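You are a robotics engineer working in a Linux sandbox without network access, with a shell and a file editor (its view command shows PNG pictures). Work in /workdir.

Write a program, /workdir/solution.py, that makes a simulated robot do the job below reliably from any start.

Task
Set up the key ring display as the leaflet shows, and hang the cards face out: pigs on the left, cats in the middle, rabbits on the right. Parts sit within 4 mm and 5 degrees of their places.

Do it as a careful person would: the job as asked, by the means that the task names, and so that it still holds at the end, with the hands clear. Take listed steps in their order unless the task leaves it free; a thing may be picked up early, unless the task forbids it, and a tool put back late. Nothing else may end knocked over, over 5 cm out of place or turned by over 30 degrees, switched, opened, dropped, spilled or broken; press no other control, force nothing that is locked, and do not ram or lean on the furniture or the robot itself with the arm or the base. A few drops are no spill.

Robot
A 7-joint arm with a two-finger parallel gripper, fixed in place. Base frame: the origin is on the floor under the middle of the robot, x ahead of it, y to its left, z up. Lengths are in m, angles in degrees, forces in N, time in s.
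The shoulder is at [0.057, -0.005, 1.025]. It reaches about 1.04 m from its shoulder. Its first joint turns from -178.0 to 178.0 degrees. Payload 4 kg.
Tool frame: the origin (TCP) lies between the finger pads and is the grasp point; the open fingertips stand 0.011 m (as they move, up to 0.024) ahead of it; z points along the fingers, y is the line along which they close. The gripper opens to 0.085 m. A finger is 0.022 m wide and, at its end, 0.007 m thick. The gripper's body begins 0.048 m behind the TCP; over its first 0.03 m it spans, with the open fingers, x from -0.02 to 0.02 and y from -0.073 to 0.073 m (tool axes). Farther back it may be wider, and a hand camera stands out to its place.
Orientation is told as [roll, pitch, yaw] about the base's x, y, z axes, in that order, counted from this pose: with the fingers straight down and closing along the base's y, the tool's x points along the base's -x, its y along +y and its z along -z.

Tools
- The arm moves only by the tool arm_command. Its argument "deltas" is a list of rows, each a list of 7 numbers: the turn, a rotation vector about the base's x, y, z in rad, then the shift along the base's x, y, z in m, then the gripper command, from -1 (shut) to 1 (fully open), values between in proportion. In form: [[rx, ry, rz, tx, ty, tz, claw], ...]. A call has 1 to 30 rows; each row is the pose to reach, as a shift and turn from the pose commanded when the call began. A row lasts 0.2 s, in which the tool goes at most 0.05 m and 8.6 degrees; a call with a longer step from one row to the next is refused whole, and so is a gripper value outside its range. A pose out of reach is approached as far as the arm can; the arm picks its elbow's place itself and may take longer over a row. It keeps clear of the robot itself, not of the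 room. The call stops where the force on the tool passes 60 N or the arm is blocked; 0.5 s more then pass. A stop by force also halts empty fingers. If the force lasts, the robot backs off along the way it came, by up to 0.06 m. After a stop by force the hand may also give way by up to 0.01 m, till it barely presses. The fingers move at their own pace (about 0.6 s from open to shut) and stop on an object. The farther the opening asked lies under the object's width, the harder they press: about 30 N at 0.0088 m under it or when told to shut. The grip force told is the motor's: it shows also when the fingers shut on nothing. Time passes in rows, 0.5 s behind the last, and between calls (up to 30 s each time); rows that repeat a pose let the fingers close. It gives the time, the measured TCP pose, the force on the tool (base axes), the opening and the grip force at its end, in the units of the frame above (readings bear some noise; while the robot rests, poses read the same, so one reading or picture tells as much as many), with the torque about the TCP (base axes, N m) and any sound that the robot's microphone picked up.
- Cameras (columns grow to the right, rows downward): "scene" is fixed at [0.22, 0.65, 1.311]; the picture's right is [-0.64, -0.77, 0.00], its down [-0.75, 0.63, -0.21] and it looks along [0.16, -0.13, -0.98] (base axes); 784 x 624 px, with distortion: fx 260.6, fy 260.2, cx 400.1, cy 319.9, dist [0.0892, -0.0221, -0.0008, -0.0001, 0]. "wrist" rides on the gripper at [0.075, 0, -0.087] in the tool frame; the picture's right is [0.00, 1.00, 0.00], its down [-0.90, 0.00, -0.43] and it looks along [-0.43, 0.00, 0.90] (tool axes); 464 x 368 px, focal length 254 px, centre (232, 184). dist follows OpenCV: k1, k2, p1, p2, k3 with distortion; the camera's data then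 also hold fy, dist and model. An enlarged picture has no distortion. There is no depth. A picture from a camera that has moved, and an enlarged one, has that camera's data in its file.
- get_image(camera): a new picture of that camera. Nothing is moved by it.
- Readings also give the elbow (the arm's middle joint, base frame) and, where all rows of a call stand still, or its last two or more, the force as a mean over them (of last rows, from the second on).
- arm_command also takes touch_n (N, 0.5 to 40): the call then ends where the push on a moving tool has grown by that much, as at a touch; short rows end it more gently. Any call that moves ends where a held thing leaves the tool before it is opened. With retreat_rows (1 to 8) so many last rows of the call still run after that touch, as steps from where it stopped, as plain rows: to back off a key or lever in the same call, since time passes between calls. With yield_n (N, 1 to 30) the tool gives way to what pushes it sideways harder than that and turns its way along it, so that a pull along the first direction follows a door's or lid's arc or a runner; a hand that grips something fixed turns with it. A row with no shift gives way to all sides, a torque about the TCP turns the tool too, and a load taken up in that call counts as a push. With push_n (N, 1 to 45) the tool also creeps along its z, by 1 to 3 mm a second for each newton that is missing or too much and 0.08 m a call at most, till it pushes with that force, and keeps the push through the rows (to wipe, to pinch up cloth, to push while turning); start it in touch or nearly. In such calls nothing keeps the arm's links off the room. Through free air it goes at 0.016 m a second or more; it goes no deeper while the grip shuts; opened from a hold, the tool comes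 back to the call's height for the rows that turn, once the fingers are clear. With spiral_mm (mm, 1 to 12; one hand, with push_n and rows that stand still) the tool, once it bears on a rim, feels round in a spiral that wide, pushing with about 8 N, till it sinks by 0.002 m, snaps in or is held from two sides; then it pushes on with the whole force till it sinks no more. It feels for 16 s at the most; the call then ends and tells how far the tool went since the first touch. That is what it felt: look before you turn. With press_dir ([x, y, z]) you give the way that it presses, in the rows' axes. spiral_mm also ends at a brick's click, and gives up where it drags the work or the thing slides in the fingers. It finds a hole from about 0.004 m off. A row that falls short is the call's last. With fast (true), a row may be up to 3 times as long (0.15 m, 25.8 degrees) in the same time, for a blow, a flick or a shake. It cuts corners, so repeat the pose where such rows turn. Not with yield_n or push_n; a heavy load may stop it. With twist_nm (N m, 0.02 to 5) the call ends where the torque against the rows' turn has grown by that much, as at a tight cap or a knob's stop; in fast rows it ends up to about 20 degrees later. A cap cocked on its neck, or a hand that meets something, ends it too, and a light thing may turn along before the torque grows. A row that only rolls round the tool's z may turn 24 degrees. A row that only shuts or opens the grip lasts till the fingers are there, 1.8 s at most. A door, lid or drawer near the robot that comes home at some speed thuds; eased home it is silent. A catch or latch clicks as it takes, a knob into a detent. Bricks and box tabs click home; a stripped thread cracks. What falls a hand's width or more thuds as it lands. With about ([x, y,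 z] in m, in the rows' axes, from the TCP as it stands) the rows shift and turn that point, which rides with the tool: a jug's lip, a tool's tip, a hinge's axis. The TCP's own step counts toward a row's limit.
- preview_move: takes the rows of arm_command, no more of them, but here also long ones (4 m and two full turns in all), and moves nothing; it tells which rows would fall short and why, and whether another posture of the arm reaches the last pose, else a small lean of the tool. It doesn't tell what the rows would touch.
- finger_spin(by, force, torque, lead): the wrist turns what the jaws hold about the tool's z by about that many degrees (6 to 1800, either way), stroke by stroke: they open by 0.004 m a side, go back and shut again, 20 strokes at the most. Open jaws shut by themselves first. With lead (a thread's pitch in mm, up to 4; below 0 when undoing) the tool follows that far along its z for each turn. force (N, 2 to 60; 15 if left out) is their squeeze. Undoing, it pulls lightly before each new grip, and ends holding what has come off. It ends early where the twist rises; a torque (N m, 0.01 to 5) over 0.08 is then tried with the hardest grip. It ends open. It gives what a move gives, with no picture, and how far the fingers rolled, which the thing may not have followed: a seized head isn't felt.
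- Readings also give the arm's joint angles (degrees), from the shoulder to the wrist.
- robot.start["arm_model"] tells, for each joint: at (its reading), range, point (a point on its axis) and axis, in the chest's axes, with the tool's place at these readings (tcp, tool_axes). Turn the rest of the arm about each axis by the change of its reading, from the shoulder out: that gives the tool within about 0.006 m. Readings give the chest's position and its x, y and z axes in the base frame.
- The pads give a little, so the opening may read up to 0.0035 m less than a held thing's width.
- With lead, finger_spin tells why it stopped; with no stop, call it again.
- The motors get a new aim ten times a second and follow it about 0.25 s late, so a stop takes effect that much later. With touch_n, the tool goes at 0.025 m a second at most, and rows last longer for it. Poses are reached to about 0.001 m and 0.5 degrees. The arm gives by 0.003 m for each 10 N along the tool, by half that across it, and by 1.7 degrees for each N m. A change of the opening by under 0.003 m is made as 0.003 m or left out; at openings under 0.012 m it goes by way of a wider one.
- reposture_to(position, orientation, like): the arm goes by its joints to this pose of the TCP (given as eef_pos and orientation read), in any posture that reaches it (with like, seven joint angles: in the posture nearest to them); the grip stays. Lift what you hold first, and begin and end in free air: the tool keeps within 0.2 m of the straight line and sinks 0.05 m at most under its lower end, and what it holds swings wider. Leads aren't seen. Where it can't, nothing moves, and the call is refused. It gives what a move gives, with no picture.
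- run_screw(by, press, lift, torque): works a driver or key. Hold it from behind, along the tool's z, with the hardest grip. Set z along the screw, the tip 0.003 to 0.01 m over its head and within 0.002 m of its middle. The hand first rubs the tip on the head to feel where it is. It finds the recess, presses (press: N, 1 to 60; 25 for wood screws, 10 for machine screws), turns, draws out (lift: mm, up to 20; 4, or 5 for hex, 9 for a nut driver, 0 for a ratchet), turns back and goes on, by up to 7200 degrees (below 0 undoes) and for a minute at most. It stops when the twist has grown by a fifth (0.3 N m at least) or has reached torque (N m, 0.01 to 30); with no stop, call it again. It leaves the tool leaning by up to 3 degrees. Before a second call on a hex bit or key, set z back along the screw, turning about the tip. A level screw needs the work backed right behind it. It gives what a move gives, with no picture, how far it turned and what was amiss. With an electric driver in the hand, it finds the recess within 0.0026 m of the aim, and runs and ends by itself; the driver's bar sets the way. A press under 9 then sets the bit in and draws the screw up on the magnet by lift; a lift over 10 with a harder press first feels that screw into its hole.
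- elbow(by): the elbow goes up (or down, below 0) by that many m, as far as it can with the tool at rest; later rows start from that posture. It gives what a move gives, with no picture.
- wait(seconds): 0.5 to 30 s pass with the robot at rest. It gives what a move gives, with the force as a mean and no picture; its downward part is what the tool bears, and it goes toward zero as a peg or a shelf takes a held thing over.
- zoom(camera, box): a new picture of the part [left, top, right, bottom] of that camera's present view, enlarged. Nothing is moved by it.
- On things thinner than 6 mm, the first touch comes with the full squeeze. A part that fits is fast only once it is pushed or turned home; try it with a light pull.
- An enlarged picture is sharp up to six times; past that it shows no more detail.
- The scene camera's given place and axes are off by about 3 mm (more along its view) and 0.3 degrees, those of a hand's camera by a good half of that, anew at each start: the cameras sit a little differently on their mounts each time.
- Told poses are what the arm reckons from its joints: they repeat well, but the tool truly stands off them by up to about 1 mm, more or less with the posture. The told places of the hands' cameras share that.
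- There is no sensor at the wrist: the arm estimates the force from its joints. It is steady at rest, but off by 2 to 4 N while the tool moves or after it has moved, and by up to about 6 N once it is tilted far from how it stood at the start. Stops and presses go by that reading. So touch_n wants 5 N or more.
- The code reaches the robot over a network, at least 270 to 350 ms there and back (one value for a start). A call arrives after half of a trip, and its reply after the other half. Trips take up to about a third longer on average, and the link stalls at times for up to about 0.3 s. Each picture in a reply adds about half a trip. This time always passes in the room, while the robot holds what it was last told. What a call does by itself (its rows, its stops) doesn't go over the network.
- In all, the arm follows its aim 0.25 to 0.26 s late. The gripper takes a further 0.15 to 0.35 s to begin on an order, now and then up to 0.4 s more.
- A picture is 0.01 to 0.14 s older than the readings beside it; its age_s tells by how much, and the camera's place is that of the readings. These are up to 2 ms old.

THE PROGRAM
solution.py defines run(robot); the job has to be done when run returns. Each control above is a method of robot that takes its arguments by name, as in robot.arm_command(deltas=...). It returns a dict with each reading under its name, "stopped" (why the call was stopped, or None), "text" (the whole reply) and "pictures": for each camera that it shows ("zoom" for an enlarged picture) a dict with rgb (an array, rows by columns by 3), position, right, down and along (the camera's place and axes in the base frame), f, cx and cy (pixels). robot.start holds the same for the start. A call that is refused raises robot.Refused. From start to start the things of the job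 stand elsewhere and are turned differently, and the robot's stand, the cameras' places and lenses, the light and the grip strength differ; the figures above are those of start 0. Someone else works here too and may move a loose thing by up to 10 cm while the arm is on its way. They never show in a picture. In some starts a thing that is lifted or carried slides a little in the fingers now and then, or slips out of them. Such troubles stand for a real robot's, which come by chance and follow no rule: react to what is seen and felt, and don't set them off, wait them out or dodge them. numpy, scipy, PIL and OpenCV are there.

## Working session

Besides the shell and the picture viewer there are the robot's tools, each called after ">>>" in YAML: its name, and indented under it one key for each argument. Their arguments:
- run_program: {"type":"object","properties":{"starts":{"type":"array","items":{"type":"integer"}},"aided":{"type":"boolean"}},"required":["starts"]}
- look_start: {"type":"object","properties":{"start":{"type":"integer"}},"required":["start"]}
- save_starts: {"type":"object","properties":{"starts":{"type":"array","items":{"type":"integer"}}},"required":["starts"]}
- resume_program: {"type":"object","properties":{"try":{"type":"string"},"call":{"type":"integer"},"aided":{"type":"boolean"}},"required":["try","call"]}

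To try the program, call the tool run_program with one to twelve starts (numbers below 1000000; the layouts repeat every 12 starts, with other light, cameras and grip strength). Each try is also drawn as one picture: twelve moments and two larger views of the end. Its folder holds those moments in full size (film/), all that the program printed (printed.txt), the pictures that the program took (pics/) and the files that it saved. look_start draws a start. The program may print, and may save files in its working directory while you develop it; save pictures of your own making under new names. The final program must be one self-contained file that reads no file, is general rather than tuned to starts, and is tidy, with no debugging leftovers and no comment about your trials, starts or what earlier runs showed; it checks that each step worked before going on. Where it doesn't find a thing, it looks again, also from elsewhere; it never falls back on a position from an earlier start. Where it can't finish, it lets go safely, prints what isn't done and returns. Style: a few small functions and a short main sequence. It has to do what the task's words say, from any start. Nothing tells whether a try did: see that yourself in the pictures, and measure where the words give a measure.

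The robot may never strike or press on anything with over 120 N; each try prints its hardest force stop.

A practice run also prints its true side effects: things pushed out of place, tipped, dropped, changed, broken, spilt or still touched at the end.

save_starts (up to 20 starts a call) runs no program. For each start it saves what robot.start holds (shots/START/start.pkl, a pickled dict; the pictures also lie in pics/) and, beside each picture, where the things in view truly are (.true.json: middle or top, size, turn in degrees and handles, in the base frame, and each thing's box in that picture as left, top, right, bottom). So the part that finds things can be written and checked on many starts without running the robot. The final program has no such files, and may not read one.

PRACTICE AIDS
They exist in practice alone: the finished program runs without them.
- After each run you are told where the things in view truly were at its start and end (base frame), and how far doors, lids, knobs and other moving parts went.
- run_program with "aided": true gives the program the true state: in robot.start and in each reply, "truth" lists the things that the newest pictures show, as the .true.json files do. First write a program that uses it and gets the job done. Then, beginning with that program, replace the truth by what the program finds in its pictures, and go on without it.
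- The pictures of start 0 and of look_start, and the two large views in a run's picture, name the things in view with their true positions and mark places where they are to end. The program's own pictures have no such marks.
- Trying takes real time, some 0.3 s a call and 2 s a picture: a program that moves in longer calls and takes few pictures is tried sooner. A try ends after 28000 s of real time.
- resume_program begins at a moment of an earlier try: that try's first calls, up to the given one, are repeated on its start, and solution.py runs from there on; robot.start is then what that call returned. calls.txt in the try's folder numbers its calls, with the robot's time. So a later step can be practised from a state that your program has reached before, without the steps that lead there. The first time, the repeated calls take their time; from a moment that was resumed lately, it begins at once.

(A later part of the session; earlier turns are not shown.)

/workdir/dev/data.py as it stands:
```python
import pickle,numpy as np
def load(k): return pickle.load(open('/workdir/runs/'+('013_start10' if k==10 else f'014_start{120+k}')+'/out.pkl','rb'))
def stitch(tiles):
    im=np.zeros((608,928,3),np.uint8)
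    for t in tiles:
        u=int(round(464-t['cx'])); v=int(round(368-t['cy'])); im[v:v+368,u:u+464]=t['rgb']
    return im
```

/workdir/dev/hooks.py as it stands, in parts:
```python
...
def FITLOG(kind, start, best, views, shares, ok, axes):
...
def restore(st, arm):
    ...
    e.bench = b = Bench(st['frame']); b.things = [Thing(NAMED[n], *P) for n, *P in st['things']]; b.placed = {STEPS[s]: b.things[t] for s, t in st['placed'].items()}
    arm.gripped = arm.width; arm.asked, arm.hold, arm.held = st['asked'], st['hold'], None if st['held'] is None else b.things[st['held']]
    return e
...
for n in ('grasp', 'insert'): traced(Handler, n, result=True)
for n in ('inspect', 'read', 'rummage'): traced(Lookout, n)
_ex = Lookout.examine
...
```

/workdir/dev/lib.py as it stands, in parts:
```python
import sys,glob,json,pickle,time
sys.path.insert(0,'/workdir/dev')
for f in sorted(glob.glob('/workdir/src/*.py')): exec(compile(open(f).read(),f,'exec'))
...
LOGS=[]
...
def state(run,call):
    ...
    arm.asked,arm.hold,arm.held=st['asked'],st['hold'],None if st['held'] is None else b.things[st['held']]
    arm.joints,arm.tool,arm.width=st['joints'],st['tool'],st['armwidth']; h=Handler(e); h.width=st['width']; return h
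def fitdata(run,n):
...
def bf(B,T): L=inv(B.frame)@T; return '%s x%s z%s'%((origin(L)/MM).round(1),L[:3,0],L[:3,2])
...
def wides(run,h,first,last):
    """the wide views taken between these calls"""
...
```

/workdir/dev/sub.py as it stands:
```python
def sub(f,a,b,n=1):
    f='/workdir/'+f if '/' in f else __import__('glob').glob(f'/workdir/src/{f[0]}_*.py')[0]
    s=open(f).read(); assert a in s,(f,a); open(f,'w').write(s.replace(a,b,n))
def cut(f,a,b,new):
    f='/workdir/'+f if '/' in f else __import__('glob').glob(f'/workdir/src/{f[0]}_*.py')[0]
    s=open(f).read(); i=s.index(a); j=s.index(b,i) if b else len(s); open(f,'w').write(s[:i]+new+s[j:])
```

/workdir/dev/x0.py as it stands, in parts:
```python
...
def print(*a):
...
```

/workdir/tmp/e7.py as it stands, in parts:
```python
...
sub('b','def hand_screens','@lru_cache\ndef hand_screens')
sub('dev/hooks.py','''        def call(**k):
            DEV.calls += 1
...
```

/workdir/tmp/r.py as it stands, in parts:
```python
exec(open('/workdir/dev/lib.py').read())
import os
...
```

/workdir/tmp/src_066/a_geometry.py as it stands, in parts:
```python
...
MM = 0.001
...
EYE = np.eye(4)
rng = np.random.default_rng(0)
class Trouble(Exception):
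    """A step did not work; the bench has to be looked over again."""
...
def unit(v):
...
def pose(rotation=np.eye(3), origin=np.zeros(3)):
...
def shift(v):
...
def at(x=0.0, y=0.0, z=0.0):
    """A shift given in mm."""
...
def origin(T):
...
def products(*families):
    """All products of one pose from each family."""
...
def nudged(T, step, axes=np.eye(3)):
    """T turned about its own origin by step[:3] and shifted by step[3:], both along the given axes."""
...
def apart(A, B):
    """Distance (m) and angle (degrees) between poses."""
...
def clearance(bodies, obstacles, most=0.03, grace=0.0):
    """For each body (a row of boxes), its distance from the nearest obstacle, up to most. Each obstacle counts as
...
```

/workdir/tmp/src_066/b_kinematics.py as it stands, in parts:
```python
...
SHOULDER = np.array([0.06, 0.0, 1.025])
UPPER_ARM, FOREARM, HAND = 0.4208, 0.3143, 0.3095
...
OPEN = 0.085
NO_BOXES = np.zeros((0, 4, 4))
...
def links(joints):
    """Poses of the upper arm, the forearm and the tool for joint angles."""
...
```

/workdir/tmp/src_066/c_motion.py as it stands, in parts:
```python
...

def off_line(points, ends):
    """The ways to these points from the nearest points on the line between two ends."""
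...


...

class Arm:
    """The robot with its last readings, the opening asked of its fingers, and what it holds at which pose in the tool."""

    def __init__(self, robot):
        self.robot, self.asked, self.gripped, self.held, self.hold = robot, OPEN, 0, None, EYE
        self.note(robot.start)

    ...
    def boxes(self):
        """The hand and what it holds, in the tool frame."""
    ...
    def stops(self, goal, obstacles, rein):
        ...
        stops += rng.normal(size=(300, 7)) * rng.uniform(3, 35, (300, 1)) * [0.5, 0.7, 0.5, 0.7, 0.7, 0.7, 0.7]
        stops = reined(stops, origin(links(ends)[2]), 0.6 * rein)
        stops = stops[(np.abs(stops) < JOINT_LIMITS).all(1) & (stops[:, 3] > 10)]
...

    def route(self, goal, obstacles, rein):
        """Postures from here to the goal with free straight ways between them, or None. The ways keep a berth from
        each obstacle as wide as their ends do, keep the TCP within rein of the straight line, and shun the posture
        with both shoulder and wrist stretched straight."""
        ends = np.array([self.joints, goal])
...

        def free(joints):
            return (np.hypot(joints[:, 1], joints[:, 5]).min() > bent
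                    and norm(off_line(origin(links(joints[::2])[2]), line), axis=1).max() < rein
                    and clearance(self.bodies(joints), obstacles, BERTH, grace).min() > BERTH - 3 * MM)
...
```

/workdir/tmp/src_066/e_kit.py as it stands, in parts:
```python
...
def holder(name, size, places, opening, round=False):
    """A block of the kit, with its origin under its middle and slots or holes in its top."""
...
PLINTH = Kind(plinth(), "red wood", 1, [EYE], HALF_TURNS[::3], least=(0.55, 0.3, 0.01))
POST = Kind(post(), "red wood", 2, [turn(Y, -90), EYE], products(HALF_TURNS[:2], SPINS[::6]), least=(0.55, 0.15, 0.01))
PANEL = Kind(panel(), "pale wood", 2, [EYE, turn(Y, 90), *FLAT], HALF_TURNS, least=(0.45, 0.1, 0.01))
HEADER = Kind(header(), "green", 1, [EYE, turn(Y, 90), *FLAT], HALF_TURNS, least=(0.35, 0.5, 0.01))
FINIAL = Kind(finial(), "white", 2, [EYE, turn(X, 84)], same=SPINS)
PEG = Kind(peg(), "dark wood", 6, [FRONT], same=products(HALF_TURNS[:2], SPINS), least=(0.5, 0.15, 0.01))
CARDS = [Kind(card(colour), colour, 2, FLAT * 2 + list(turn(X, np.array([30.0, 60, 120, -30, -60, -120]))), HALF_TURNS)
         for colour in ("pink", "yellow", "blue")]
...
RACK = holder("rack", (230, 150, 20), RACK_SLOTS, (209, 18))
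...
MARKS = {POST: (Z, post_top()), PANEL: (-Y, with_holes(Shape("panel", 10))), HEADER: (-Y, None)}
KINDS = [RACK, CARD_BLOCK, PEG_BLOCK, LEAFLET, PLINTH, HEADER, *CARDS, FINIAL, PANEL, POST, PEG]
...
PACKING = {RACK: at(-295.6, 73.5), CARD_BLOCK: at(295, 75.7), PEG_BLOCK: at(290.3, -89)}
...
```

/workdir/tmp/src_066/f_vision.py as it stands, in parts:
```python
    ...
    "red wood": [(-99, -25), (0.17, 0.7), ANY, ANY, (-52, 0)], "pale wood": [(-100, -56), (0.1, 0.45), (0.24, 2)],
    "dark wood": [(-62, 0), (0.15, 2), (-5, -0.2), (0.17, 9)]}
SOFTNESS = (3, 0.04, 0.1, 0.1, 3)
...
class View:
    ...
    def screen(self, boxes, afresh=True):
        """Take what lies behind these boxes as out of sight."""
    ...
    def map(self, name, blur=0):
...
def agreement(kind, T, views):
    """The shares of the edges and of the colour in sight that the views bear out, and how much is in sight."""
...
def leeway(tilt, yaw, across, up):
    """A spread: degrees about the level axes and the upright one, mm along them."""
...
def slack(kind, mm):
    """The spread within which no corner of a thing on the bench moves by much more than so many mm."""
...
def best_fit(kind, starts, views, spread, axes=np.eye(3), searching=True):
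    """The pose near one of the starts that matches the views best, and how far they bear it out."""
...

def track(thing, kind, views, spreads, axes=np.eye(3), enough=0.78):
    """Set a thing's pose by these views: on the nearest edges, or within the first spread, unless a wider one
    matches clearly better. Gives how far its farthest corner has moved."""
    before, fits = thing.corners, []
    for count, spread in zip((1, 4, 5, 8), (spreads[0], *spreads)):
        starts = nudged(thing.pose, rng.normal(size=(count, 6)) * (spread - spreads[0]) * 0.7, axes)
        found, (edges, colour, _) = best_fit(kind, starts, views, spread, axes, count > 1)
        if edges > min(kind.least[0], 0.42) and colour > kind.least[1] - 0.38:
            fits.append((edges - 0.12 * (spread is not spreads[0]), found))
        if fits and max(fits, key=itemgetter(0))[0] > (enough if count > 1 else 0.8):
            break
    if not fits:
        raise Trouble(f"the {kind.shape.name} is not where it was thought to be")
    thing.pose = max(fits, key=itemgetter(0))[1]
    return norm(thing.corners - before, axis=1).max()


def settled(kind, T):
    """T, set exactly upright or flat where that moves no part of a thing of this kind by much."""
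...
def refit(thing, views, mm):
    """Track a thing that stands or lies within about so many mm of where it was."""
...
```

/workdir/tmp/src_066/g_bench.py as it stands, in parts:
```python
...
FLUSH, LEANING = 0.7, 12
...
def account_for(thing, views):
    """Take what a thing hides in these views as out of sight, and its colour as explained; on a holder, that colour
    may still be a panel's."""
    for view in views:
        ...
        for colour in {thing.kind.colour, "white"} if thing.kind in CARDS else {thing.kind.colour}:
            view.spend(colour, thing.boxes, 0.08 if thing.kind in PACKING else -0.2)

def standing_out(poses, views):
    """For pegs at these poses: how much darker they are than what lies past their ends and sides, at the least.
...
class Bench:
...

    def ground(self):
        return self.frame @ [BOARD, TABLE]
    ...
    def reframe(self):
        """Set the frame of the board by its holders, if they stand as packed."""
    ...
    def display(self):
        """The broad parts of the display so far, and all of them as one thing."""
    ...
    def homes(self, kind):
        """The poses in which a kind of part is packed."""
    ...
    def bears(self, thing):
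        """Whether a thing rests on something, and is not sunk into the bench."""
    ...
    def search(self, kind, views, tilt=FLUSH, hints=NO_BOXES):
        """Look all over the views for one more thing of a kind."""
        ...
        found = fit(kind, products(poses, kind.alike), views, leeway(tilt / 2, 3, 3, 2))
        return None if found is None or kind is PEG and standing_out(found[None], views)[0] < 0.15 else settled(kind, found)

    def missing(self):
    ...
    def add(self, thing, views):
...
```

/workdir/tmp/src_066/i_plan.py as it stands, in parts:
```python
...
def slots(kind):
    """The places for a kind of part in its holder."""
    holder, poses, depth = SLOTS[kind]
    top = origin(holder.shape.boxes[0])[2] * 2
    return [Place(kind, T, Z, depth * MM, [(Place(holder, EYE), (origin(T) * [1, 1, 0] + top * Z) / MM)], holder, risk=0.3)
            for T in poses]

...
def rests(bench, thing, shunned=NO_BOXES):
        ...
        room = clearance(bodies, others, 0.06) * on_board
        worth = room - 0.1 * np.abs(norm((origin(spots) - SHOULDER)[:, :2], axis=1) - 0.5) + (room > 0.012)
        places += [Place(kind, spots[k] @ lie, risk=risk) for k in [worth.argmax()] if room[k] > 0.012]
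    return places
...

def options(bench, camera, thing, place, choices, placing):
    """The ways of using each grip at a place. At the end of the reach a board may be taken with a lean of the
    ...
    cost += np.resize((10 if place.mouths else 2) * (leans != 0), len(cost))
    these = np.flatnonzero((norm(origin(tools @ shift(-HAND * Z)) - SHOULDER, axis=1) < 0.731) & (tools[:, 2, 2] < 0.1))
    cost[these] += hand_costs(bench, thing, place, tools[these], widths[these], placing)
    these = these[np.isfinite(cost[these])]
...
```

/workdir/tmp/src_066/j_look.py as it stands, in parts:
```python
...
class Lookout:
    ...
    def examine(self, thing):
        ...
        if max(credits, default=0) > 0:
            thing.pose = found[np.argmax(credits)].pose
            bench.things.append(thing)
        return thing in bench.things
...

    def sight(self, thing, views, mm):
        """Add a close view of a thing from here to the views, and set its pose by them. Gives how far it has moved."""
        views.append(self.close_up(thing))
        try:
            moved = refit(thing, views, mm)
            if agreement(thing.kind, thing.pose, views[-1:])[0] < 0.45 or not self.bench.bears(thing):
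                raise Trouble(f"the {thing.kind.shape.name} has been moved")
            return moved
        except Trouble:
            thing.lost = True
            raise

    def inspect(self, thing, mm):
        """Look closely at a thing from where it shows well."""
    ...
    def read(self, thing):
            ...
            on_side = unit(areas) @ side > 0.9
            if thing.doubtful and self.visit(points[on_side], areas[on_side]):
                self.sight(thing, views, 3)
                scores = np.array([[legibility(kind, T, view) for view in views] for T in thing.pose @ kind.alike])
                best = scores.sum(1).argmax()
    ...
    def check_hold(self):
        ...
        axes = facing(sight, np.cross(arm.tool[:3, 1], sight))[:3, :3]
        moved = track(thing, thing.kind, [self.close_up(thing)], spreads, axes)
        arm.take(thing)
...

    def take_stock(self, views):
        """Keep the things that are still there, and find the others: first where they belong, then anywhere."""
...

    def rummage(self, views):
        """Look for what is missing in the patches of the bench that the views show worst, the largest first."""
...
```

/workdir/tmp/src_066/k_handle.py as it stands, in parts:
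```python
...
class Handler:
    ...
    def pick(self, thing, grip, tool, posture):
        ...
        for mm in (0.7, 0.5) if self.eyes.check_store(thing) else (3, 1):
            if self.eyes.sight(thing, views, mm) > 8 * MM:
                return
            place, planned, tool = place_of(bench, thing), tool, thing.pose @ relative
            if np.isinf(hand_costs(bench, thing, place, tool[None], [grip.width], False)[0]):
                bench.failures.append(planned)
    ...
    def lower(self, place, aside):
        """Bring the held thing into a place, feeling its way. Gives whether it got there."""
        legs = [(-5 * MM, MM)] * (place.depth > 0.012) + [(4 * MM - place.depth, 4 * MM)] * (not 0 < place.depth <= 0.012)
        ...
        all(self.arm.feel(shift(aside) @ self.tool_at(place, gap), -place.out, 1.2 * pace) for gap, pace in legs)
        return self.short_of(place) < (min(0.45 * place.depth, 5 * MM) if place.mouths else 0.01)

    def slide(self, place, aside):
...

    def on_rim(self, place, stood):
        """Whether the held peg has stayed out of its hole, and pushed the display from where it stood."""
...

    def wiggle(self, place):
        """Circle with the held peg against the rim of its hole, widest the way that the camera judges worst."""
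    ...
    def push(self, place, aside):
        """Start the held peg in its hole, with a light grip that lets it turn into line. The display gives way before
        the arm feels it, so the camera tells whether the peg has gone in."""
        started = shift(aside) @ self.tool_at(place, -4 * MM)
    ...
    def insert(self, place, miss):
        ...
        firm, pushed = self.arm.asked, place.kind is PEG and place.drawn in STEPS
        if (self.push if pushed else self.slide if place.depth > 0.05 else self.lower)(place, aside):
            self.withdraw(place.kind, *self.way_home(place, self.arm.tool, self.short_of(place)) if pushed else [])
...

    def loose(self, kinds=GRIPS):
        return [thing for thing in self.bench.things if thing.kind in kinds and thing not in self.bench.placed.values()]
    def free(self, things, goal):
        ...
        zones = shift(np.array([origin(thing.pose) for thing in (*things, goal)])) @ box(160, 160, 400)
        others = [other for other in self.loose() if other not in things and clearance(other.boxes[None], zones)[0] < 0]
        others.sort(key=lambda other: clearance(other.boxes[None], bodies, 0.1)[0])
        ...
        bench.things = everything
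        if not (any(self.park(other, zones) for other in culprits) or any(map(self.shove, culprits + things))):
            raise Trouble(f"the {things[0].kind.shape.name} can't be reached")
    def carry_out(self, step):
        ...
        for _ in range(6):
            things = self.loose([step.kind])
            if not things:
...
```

```bash
cd /workdir && cat > tmp/p.py <<'EOF'
import sys; sys.path.insert(0,'/workdir/dev')
from sub import *
# colours
sub('f','"dark wood": [(-62, 0), (0.15, 2), (-5, -0.2), (0.17, 9)]}','"dark wood": [(-48, 5), (0.08, 2), (-5, -0.1), (0.17, 9)]}')
cut('f','def track(','def settled(','''def track(thing, kind, views, spreads, axes=np.eye(3), enough=0.78):
    """Set a thing's pose by these views: on the nearest edges, or within the first spread, unless a wider one
    matches clearly better. Gives how far its farthest corner has moved."""
    before, fits = thing.corners, []
    for count, spread in zip((1, 4, 5, 8), (spreads[0], *spreads)):
        starts = nudged(thing.pose, rng.normal(size=(count, 6)) * (spread - spreads[0]) * 0.7, axes)
        found, (edges, colour, _) = best_fit(kind, starts, views, spread, axes, count > 1)
        if edges > min(kind.least[0], 0.42) and colour > kind.least[1] - 0.38:
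            fits.append((edges - min(0.4 * (1 - edges), 0.12) * (spread is not spreads[0]), found))
        if fits and max(fits, key=itemgetter(0))[0] > (enough if count > 1 else max(enough, 0.8)):
            break
    if not fits:
        raise Trouble(f"the {kind.shape.name} is not where it was thought to be")
    thing.pose = max(fits, key=itemgetter(0))[1]
    return norm(thing.corners - before, axis=1).max()


''')
# bench
sub('g','''and its colour as explained; on a holder, that colour
    may still be a panel's."""''','''and its colour as explained; on a holder or the plinth,
    that colour may still be a part's that lies there."""''')
sub('g','0.08 if thing.kind in PACKING else -0.2','0.08 if thing.kind in (PLINTH, *PACKING) else -0.2')
sub('g','standing_out(found[None], views)[0] < 0.15','standing_out(found[None], views)[0] < 0.08')
sub('g','''    def ground(self):''','''    def loose(self, kinds):
        return [thing for thing in self.things if thing.kind in kinds and thing not in self.placed.values()]

    def ground(self):''')
cut('k','    def loose(self','    def free(','')
sub('k','self.loose()','bench.loose(GRIPS)')
sub('k','self.loose([step.kind])','self.bench.loose([step.kind])')
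# look
cut('j','    def sight(self','    def inspect(','''    def sight(self, thing, views, mm):
        """Add a close view of a thing from here to the views, and set its pose by them. Gives how far it has moved,
        or inf where it had to be looked for anew."""
        views.append(self.close_up(thing))
        with suppress(Trouble):
            moved = refit(thing, views, mm)
            if agreement(thing.kind, thing.pose, views[-1:])[0] > 0.45 and self.bench.bears(thing):
                return moved
        if not self.examine(thing):
            raise Trouble(f"the {thing.kind.shape.name} has been moved")
        return np.inf

''')
sub('j','''            thing.pose = found[np.argmax(credits)].pose
''','''            thing.pose, thing.doubtful = found[np.argmax(credits)].pose, kind in MARKS
''')
sub('j','''            if thing.doubtful and self.visit(points[on_side], areas[on_side]):
                self.sight(thing, views, 3)
''','''            if thing.doubtful and self.visit(points[on_side], areas[on_side]) and self.sight(thing, views, 3) < np.inf:
''')
sub('j','''[self.close_up(thing)], spreads, axes)''','''[self.close_up(thing)], spreads, axes, 0.85 if thing.kind in CARDS else 0.78)''')
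cut('j','    def take_stock(','    def rummage(','''    def verify(self, things):
        """Strike off those of these things that a close look does not bear out."""
        for thing in things:
            with suppress(Trouble):
                self.inspect(thing, 3)

    def recall(self, views):
        """Go through the known things that the views don't bear out. A part gets a close look; what parts may cover
        stays where it was, unless it shows clearly elsewhere."""
        bench = self.bench
        for thing in bench.loose(KINDS):
            if thing is self.arm.held or self.confirm(thing, views):
                continue
            if thing.kind in GRIPS:
                self.verify([thing])
            elif (found := bench.search(thing.kind, views)) is not None and agreement(thing.kind, found, views)[0] > 0.6:
                thing.pose = found

    def take_stock(self, views):
        """Keep the things that are still there, and find the others: first where they belong, then anywhere."""
        bench = self.bench
        self.recall(views)
        known, bench.things = bench.things, []
        for view in views:
            view.screen(NO_BOXES)
        for thing in known:
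            bench.add(thing, views * (thing is not self.arm.held))
        for spread, kind in itertools.product((leeway(0.1, 1, 4, 2), leeway(0.1, 3, 10, 6)), PACKING):
            bench.find(kind, bench.homes(kind), views, spread)
        bench.seek(views, PACKING)
        bench.reframe()
        self.arm.brink = bench.frame @ at(y=-110)
        for kind in (HEADER, PANEL, POST, PEG, *CARDS, FINIAL):
            bench.find(kind, bench.homes(kind), views, leeway(2 if kind in CARDS else 1, 1, 2, 1))
        for kind in bench.missing():
            if bench.placed and kind in GRIPS:
                bench.find(kind, np.array([place.rest for place in places_for(bench, kind, STEPS)]), views, slack(kind, 3))
        self.verify([thing for thing in bench.loose(GRIPS) if known and thing not in known])
        self.gather(views)

''')
# plan
sub('i','''    """The places for a kind of part in its holder."""''','''    """The places for a kind of part in its holder. A board that fills its slot's length is hard to get back in."""''')
sub('i','''(origin(T) * [1, 1, 0] + top * Z) / MM)], holder, risk=0.3)
            for T in poses]''','''(origin(T) * [1, 1, 0] + top * Z) / MM)], holder,
                  risk=3 if holder is RACK and T[2, 2] > 0.9 else 0.3) for T in poses]''')
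sub('i','''        worth = room - 0.1 * np.abs(norm((origin(spots) - SHOULDER)[:, :2], axis=1) - 0.5) + (room > 0.012)
''','''        worth = room + (room > 0.012) - 0.1 * np.abs(norm((origin(spots) - SHOULDER)[:, :2], axis=1) - 0.5)
        worth += 0.3 * np.minimum(origin(SPOTS)[:, 1] + 0.08, 0)
''')
sub('i','''def options(bench''','''def blocked(bench, thing, place):
    """Whether a loose thing lies in the way to a place in the display."""
    bodies = products(place.way(0.01, -place.depth / 2, -place.depth), place.kind.shape.boxes)
    return place.drawn in STEPS and clearance(bodies[None], bench.boxes(thing, *bench.placed.values()))[0] < MM


def options(bench''')
sub('i','''    these = np.flatnonzero((norm(origin(tools @ shift(-HAND * Z)) - SHOULDER, axis=1) < 0.731) & (tools[:, 2, 2] < 0.1))
''','''    possible = (norm(origin(tools @ shift(-HAND * Z)) - SHOULDER, axis=1) < 0.731) & (tools[:, 2, 2] < 0.1)
    these = np.flatnonzero(possible & (not placing or not blocked(bench, thing, place)))
''')
# handle
sub('k','''            if self.eyes.sight(thing, views, mm) > 8 * MM:
                return
            place, planned, tool = place_of(bench, thing), tool, thing.pose @ relative
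            if np.isinf(hand_costs(''','''            moved = self.eyes.sight(thing, views, mm)
            place, planned, tool = place_of(bench, thing), tool, thing.pose @ relative
            if moved > 8 * MM or np.isinf(hand_costs(''')
sub('k','''        """Bring the held thing into a place, feeling its way. Gives whether it got there."""''','''        """Bring the held thing into a place, feeling its way. Gives whether it got there, or so deep into a socket that
        it will sink there by itself."""''')
sub('k','''        return self.short_of(place) < (min(0.45 * place.depth, 5 * MM) if place.mouths else 0.01)
''','''        deep = place.depth - 0.011 if place.out[2] > 0.9 else 0
        return self.short_of(place) < (max(min(0.45 * place.depth, 5 * MM), deep) if place.mouths else 0.01)
''')
cut('k','    def on_rim(','    def wiggle(','''    def leant_on(self, place, stood):
        """How far the display has been pushed back from where a place stood. It gives way before the arm feels it."""
        self.eyes.follow_place(place)
        FITLOG(None, 'push left %.1f yield %.1f' % (self.short_of(place) / MM, (stood - origin(place.pose)) @ place.out / MM), *[0] * 5)
        return (stood - origin(place.pose)) @ place.out

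    def on_rim(self, place, stood):
        """Whether the held peg has stayed out of its hole."""
        return self.leant_on(place, stood) > 1.1 * MM or self.short_of(place) > 9.2 * MM

    def thread(self, place, aside):
        """Start the held card on its peg, and bring it on if neither gives way. Gives whether it got there."""
        followed = replace(place)
        self.eyes.follow_place(followed)
        self.arm.line(shift(aside) @ self.tool_at(place, -5 * MM), 1.5 * MM, touch_n=12)
        return (self.leant_on(followed, origin(followed.pose)) < 2 * MM and self.eyes.check_hold() < 3 * MM
                and self.lower(place, aside))

''')
sub('k','''        """Start the held peg in its hole, with a light grip that lets it turn into line. The display gives way before
        the arm feels it, so the camera tells whether the peg has gone in."""''','''        """Start the held peg in its hole, with a light grip that lets it turn into line. Gives whether it has gone in."""''')
sub('k','''        if (self.push if pushed else self.slide if place.depth > 0.05 else self.lower)(place, aside):''','''        enter = {PEG: self.push, PANEL: self.slide, **dict.fromkeys(CARDS, self.thread)} if place.drawn in STEPS else {}
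        if enter.get(place.kind, self.lower)(place, aside):''')
sub('k','''        if not (any(self.park(other, zones) for other in culprits) or any(map(self.shove, culprits + things))):''','''        nearest = sorted(things, key=lambda thing: apart(thing.pose, goal.pose)[0])
        if not (any(self.park(other, zones) for other in culprits) or any(map(self.shove, culprits + nearest))):''')
# motion
cut('c','def off_line(','class Arm:','''def straying(points, ends, rein, brink):
    """The ways to these points from where a carried thing should be: within rein of the line between two ends, and
    not much nearer to the bench's front edge than they are, or than the brink (a frame whose y points away from it)."""
    line = ends[1] - ends[0]
    off = points - ends[0] - np.clip((points - ends[0]) @ line / (line @ line + 1e-9), 0, 1)[:, None] * line
    over = (np.append(ends, [origin(brink)], 0) @ brink[:3, 1]).min() - max(rein - 0.06, 0) / 4 - points @ brink[:3, 1]
    return unit(off) * np.clip(norm(off, axis=1, keepdims=True) - rein, 0, 0.15) - np.clip(over, 0, 0.15)[:, None] * brink[:3, 1]


def reined(joints, *bounds):
    """Postures like these in which the TCP does not stray."""
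    for _ in range(4):
        points = origin(links(joints[:, None] + np.eye(8, 7, -1))[2])
        joints = joints - (straying(points[:, 0], *bounds)[:, None] @ np.linalg.pinv(points[:, 1:] - points[:, :1], 0.02))[:, 0]
    return joints


''')
sub('c','''self.robot, self.asked, self.gripped, self.held, self.hold = robot, OPEN, 0, None, EYE''','''self.robot, self.asked, self.gripped, self.held, self.hold, self.brink = robot, OPEN, 0, None, EYE, EYE''')
sub('c','origin(links(ends)[2]), 0.6 * rein)','origin(links(ends)[2]), 0.6 * rein, self.brink)')
sub('c','''and norm(off_line(origin(links(joints[::2])[2]), line), axis=1).max() < rein''','''and np.abs(straying(origin(links(joints[::2])[2]), line, rein, self.brink)).max() < MM''')
sub('c','keep the TCP within rein of the straight line, and shun the posture\n        with both','keep the TCP from straying, and shun the posture\n        with both')
sub('dev/lib.py',"h=Handler(e); h.width","arm.brink=b.frame@at(y=-110); h=Handler(e); h.width")
sub('dev/hooks.py',"    arm.gripped = arm.width;","    arm.brink = b.frame @ at(y=-110); arm.gripped = arm.width;")
sub('dev/hooks.py',"('inspect', 'read', 'rummage')","('inspect', 'read', 'rummage', 'recall')")
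EOF
python tmp/p.py; export OMP_NUM_THREADS=1 OPENBLAS_NUM_THREADS=1; grep -n "lost" src/*; (python tmp/r.py 066_start25 > tmp/o1.txt &  python tmp/r.py 066_start34 > tmp/o2.txt; wait); cat tmp/o1.txt tmp/o2.txt
```

```text
src/c_motion.py:64:            self.held.lost, self.held = True, None
src/e_kit.py:28:    lost: bool = False
src/l_job.py:79:    """After a trouble: take the hand into free air, put down what it holds, and forget what has been lost."""
src/l_job.py:83:            bench.things = [thing for thing in bench.things if not thing.lost]
066_start25 1:341/-144/913 n5 X0.09:1.0s,X0.09:1.2s,0.18:0.4s | 1:145/-48/211 n4 0.09:0.1s | 2:289/-129/221 n3 0.09:0.1s | 3:355/11/394 n2 0.09:0.1s | 4:351/11/401 n2 0.09:0.1s | 5:322/-135/336 n5 0.09:0.1s | 6:326/13/586 n2 0.09:0.1s | 7:325/-125/314 n3 0.09:0.2s | 7:326/-132/317 n3 0.09:0.1s | 8:135/-118/270 n1 0.09:0.0s | 9:165/-118/276 n2 0.09:0.1s | 10:152/-89/233 n2 0.09:0.0s | 10:131/-115/259 n2 0.09:0.1s | 11:112/-130/234 n3 0.09:0.1s | 12:194/-94/677 n4 X0.09:2.0s,X0.09:1.8s,X0.18:2.6s,0.18:1.0s | 13:141/-129/512 n3 0.09:0.2s | 14:218/-90/277 n2 0.09:0.0s | 15:216/-105/290 n2 0.09:0.1s | 16:219/-106/159 n1 0.09:0.0s | 17:154/-128/339 n3 0.09:0.2s | 18:200/-155/243 n3 0.09:0.1s | 19:193/-96/401 n4 0.09:1.0s
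066_start34 1:269/-167/459 n3 X0.09:1.5s,X0.09:1.8s,0.18:0.5s | 2:291/-129/337 n2 0.09:0.0s | 3:368/31/387 n2 0.09:0.1s | 4:352/31/411 n3 0.09:0.1s | 4:355/30/381 n3 0.09:0.1s | 5:324/-128/365 n3 0.09:0.3s | 6:334/3/545 n3 X0.09:3.4s,X0.09:2.8s,0.18:0.2s | 6:327/-5/535 n3 X0.09:2.2s,X0.09:2.1s,0.18:0.2s | 7:323/-197/374 n1 0.09:0.0s | 8:134/-121/271 n1 0.09:0.0s | 9:134/-69/202 n2 0.09:0.0s | 10:129/-71/199 n1 0.09:0.0s | 11:151/-93/482 n4 X0.09:0.9s,X0.09:1.1s,0.18:0.2s | 11:146/-127/321 n3 0.09:0.1s | 11:143/-130/312 n3 0.09:0.2s | 12:144/-99/566 n4 X0.09:1.2s,0.09:1.3s | 12:115/-123/402 n4 0.09:0.1s | 12:171/-109/243 n4 0.09:0.1s | 5:347/57/38 n1 0.09:0.0s | 6:326/53/4 n1 0.09:0.0s | 9:171/-111/308 n3 0.09:0.2s | 11:99/-110/85 n3 0.09:0.1s | 11:98/-108/82 n2 0.09:0.1s | 12:100/-152/169 n4 0.09:0.1s | 12:102/-106/99 n3 0.09:0.1s | 12:181/-103/213 n2 0.09:0.0s | 12:96/-101/189 n2 0.09:0.1s
```

```bash
cd /workdir && cat > tmp/p.py <<'EOF'
import sys; sys.path.insert(0,'/workdir/dev')
from sub import *
sub('j','''            elif (found := bench.search(thing.kind, views)) is not None and agreement(thing.kind, found, views)[0] > 0.6:
                thing.pose = found
''','''            elif (found := bench.search(thing.kind, views, FLUSH, thing.pose[None])) is not None:
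                if agreement(thing.kind, found, views)[0] > agreement(thing.kind, thing.pose, views)[0] + 0.15:
                    thing.pose = found
''')
sub('j','''        if not self.examine(thing):
            raise Trouble(f"the {thing.kind.shape.name} has been moved")''','''        views.clear()
        if not self.examine(thing):
            raise Trouble(f"the {thing.kind.shape.name} has been moved")''')
EOF
python tmp/p.py; cat > tmp/s5.py <<'EOF'
exec(open('/workdir/dev/lib.py').read())
import os
for s in sys.argv[2:]:
    run=f'{sys.argv[1]}_start{s}'; c=min(int(f[:-4]) for f in os.listdir(f'/workdir/runs/{run}/state'))
    h=state(run,c); B=h.bench; V=wides(run,h,0,c)[:3]; old=B.things; B.things=[]; B.placed={}
    h.eyes.gather=lambda V: B.seek(V)
    t0=time.time(); LOGS.clear(); h.eyes.take_stock(V); t1=time.time()-t0
    off=[min(norm(origin(t.pose)-origin(u.pose)) for u in old if u.kind is t.kind)/MM if any(u.kind is t.kind for u in old) else -1 for t in B.things]
    print(s,len(old),len(B.things),'%.0fs'%t1,[(t.kind.shape.name,round(o)) for t,o in zip(B.things,off) if abs(o)>3 or o<0],'peg',np.array([l[1][:2] for l in LOGS if l[0]=='peg']).min(0))
    PEG.count=7; POST.count=3; print('   phantoms',[(t.kind.shape.name,bf(B,t.pose)) for t in B.seek(V,[PEG,POST])]); PEG.count=6; POST.count=2
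EOF
cat > tmp/t.py <<'EOF'
exec(open('/workdir/dev/lib.py').read())
for run,st,a,b in (('066_start26',789,668,790),('066_start26',874,790,874),('066_start32',296,249,296),('066_start32',347,296,347)):
  h=state(run,st); B=h.bench; known=list(B.things)
  for n in range(2):
    V=wides(run,h,a,b)[:3]; B.things=[]
    for t in known: B.add(t,V)
    LOGS.clear(); new=B.seek(V); print(run,[bf(B,t.pose) for t in new],[l[1][:2] for l in LOGS])
EOF
export OMP_NUM_THREADS=1 OPENBLAS_NUM_THREADS=1; (python tmp/s5.py 066 24 25 26 28 30 31 32 34 > tmp/o1.txt 2>&1 &  python tmp/t.py > tmp/o2.txt 2>&1; python tmp/s5.py 058 15 17 19 23 33 >> tmp/o2.txt 2>&1; wait); cat tmp/o1.txt tmp/o2.txt
```

```text
24 24 20 24s [('header', 3), ('finial', 4)] peg [0.35 0.18]
   phantoms []
25 24 20 22s [('leaflet', 6), ('peg', 192)] peg [0.39 0.1 ]
   phantoms []
26 24 23 19s [] peg [0.46 0.04]
   phantoms [('peg', '[412.6  -0.6   4.1] x[-0.25 -0.97 -0.  ] z[-0.97  0.25  0.06]'), ('post', '[27.5  8.3 43.7] x[ 0. -1. -0.] z[-1. -0. -0.]')]
28 24 18 19s [] peg [0.27 0.  ]
   phantoms []
30 24 18 20s [('pink card', 3)] peg [0.36 0.06]
   phantoms []
31 24 18 17s [] peg [0.31 0.  ]
   phantoms []
32 24 21 22s [('peg', 100)] peg [0.39 0.06]
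   phantoms [('post', '[-229.5  -96.4   49.6] x[ 0.01 -1.   -0.  ] z[-0. -0.  1.]')]
34 24 18 20s [] peg [0.35 0.31]
   phantoms []
066_start26 ['[ 243.7 -160.     5.6] x[ 0.69 -0.72 -0.01] z[-0.72 -0.69  0.03]'] [array([0.75, 0.97])]
066_start26 ['[ 243.6 -160.1    5.6] x[ 0.69 -0.73  0.  ] z[-0.73 -0.69  0.02]'] [array([0.74, 0.97])]
066_start26 ['[ 243.3 -159.9    4.6] x[ 0.69 -0.72  0.02] z[-0.72 -0.69 -0.02]'] [array([0.77, 0.98])]
066_start26 ['[ 243.3 -159.9    4.6] x[ 0.69 -0.72  0.04] z[-0.72 -0.69 -0.04]'] [array([0.77, 0.98]), array([0.78, 0.98])]
066_start32 ['[-3.2 70.4 52.3] x[ 0. -0.  1.] z[ 1.    0.02 -0.  ]'] [array([0.61, 0.8 ])]
066_start32 ['[-7.7 73.1 44.8] x[ 0. -0.  1.] z[ 1.    0.02 -0.  ]'] [array([0.58, 0.64])]
066_start32 ['[-7.8 73.  45.2] x[ 0. -0.  1.] z[ 1.    0.02 -0.  ]'] [array([0.72, 0.68])]
066_start32 ['[-7.7 73.1 45.1] x[ 0. -0.  1.] z[ 1.    0.02 -0.  ]'] [array([0.72, 0.74])]
15 24 19 23s [('leaflet', 10)] peg [0.25 0.02]
   phantoms [('post', '[-244.2  -95.9  140.1] x[ 0. -1.  0.] z[-0.  0.  1.]')]
17 24 23 18s [('leaflet', 8), ('peg', 101), ('peg', 174)] peg [0.27 0.12]
   phantoms []
19 24 20 21s [] peg [0.37 0.  ]
   phantoms [('post', '[-266.1  -93.9   56.4] x[0.  1.  0.1] z[ 0.99  0.01 -0.15]')]
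23 24 19 17s [('finial', 7)] peg [0.32 0.04]
   phantoms [('peg', '[ 282.7 -209.6   -3.7] x[0.01 1.   0.  ] z[ 1.   -0.01 -0.01]')]
33 24 19 12s [] peg [0.24 0.06]
   phantoms []
```

```bash
cd /workdir && wc -l src/*
```

```text
   184 src/a_geometry.py
   101 src/b_kinematics.py
   208 src/c_motion.py
   107 src/d_shapes.py
   143 src/e_kit.py
   302 src/f_vision.py
   207 src/g_bench.py
   114 src/h_camera.py
   314 src/i_plan.py
   388 src/j_look.py
   335 src/k_handle.py
   110 src/l_job.py
  2513 total
```

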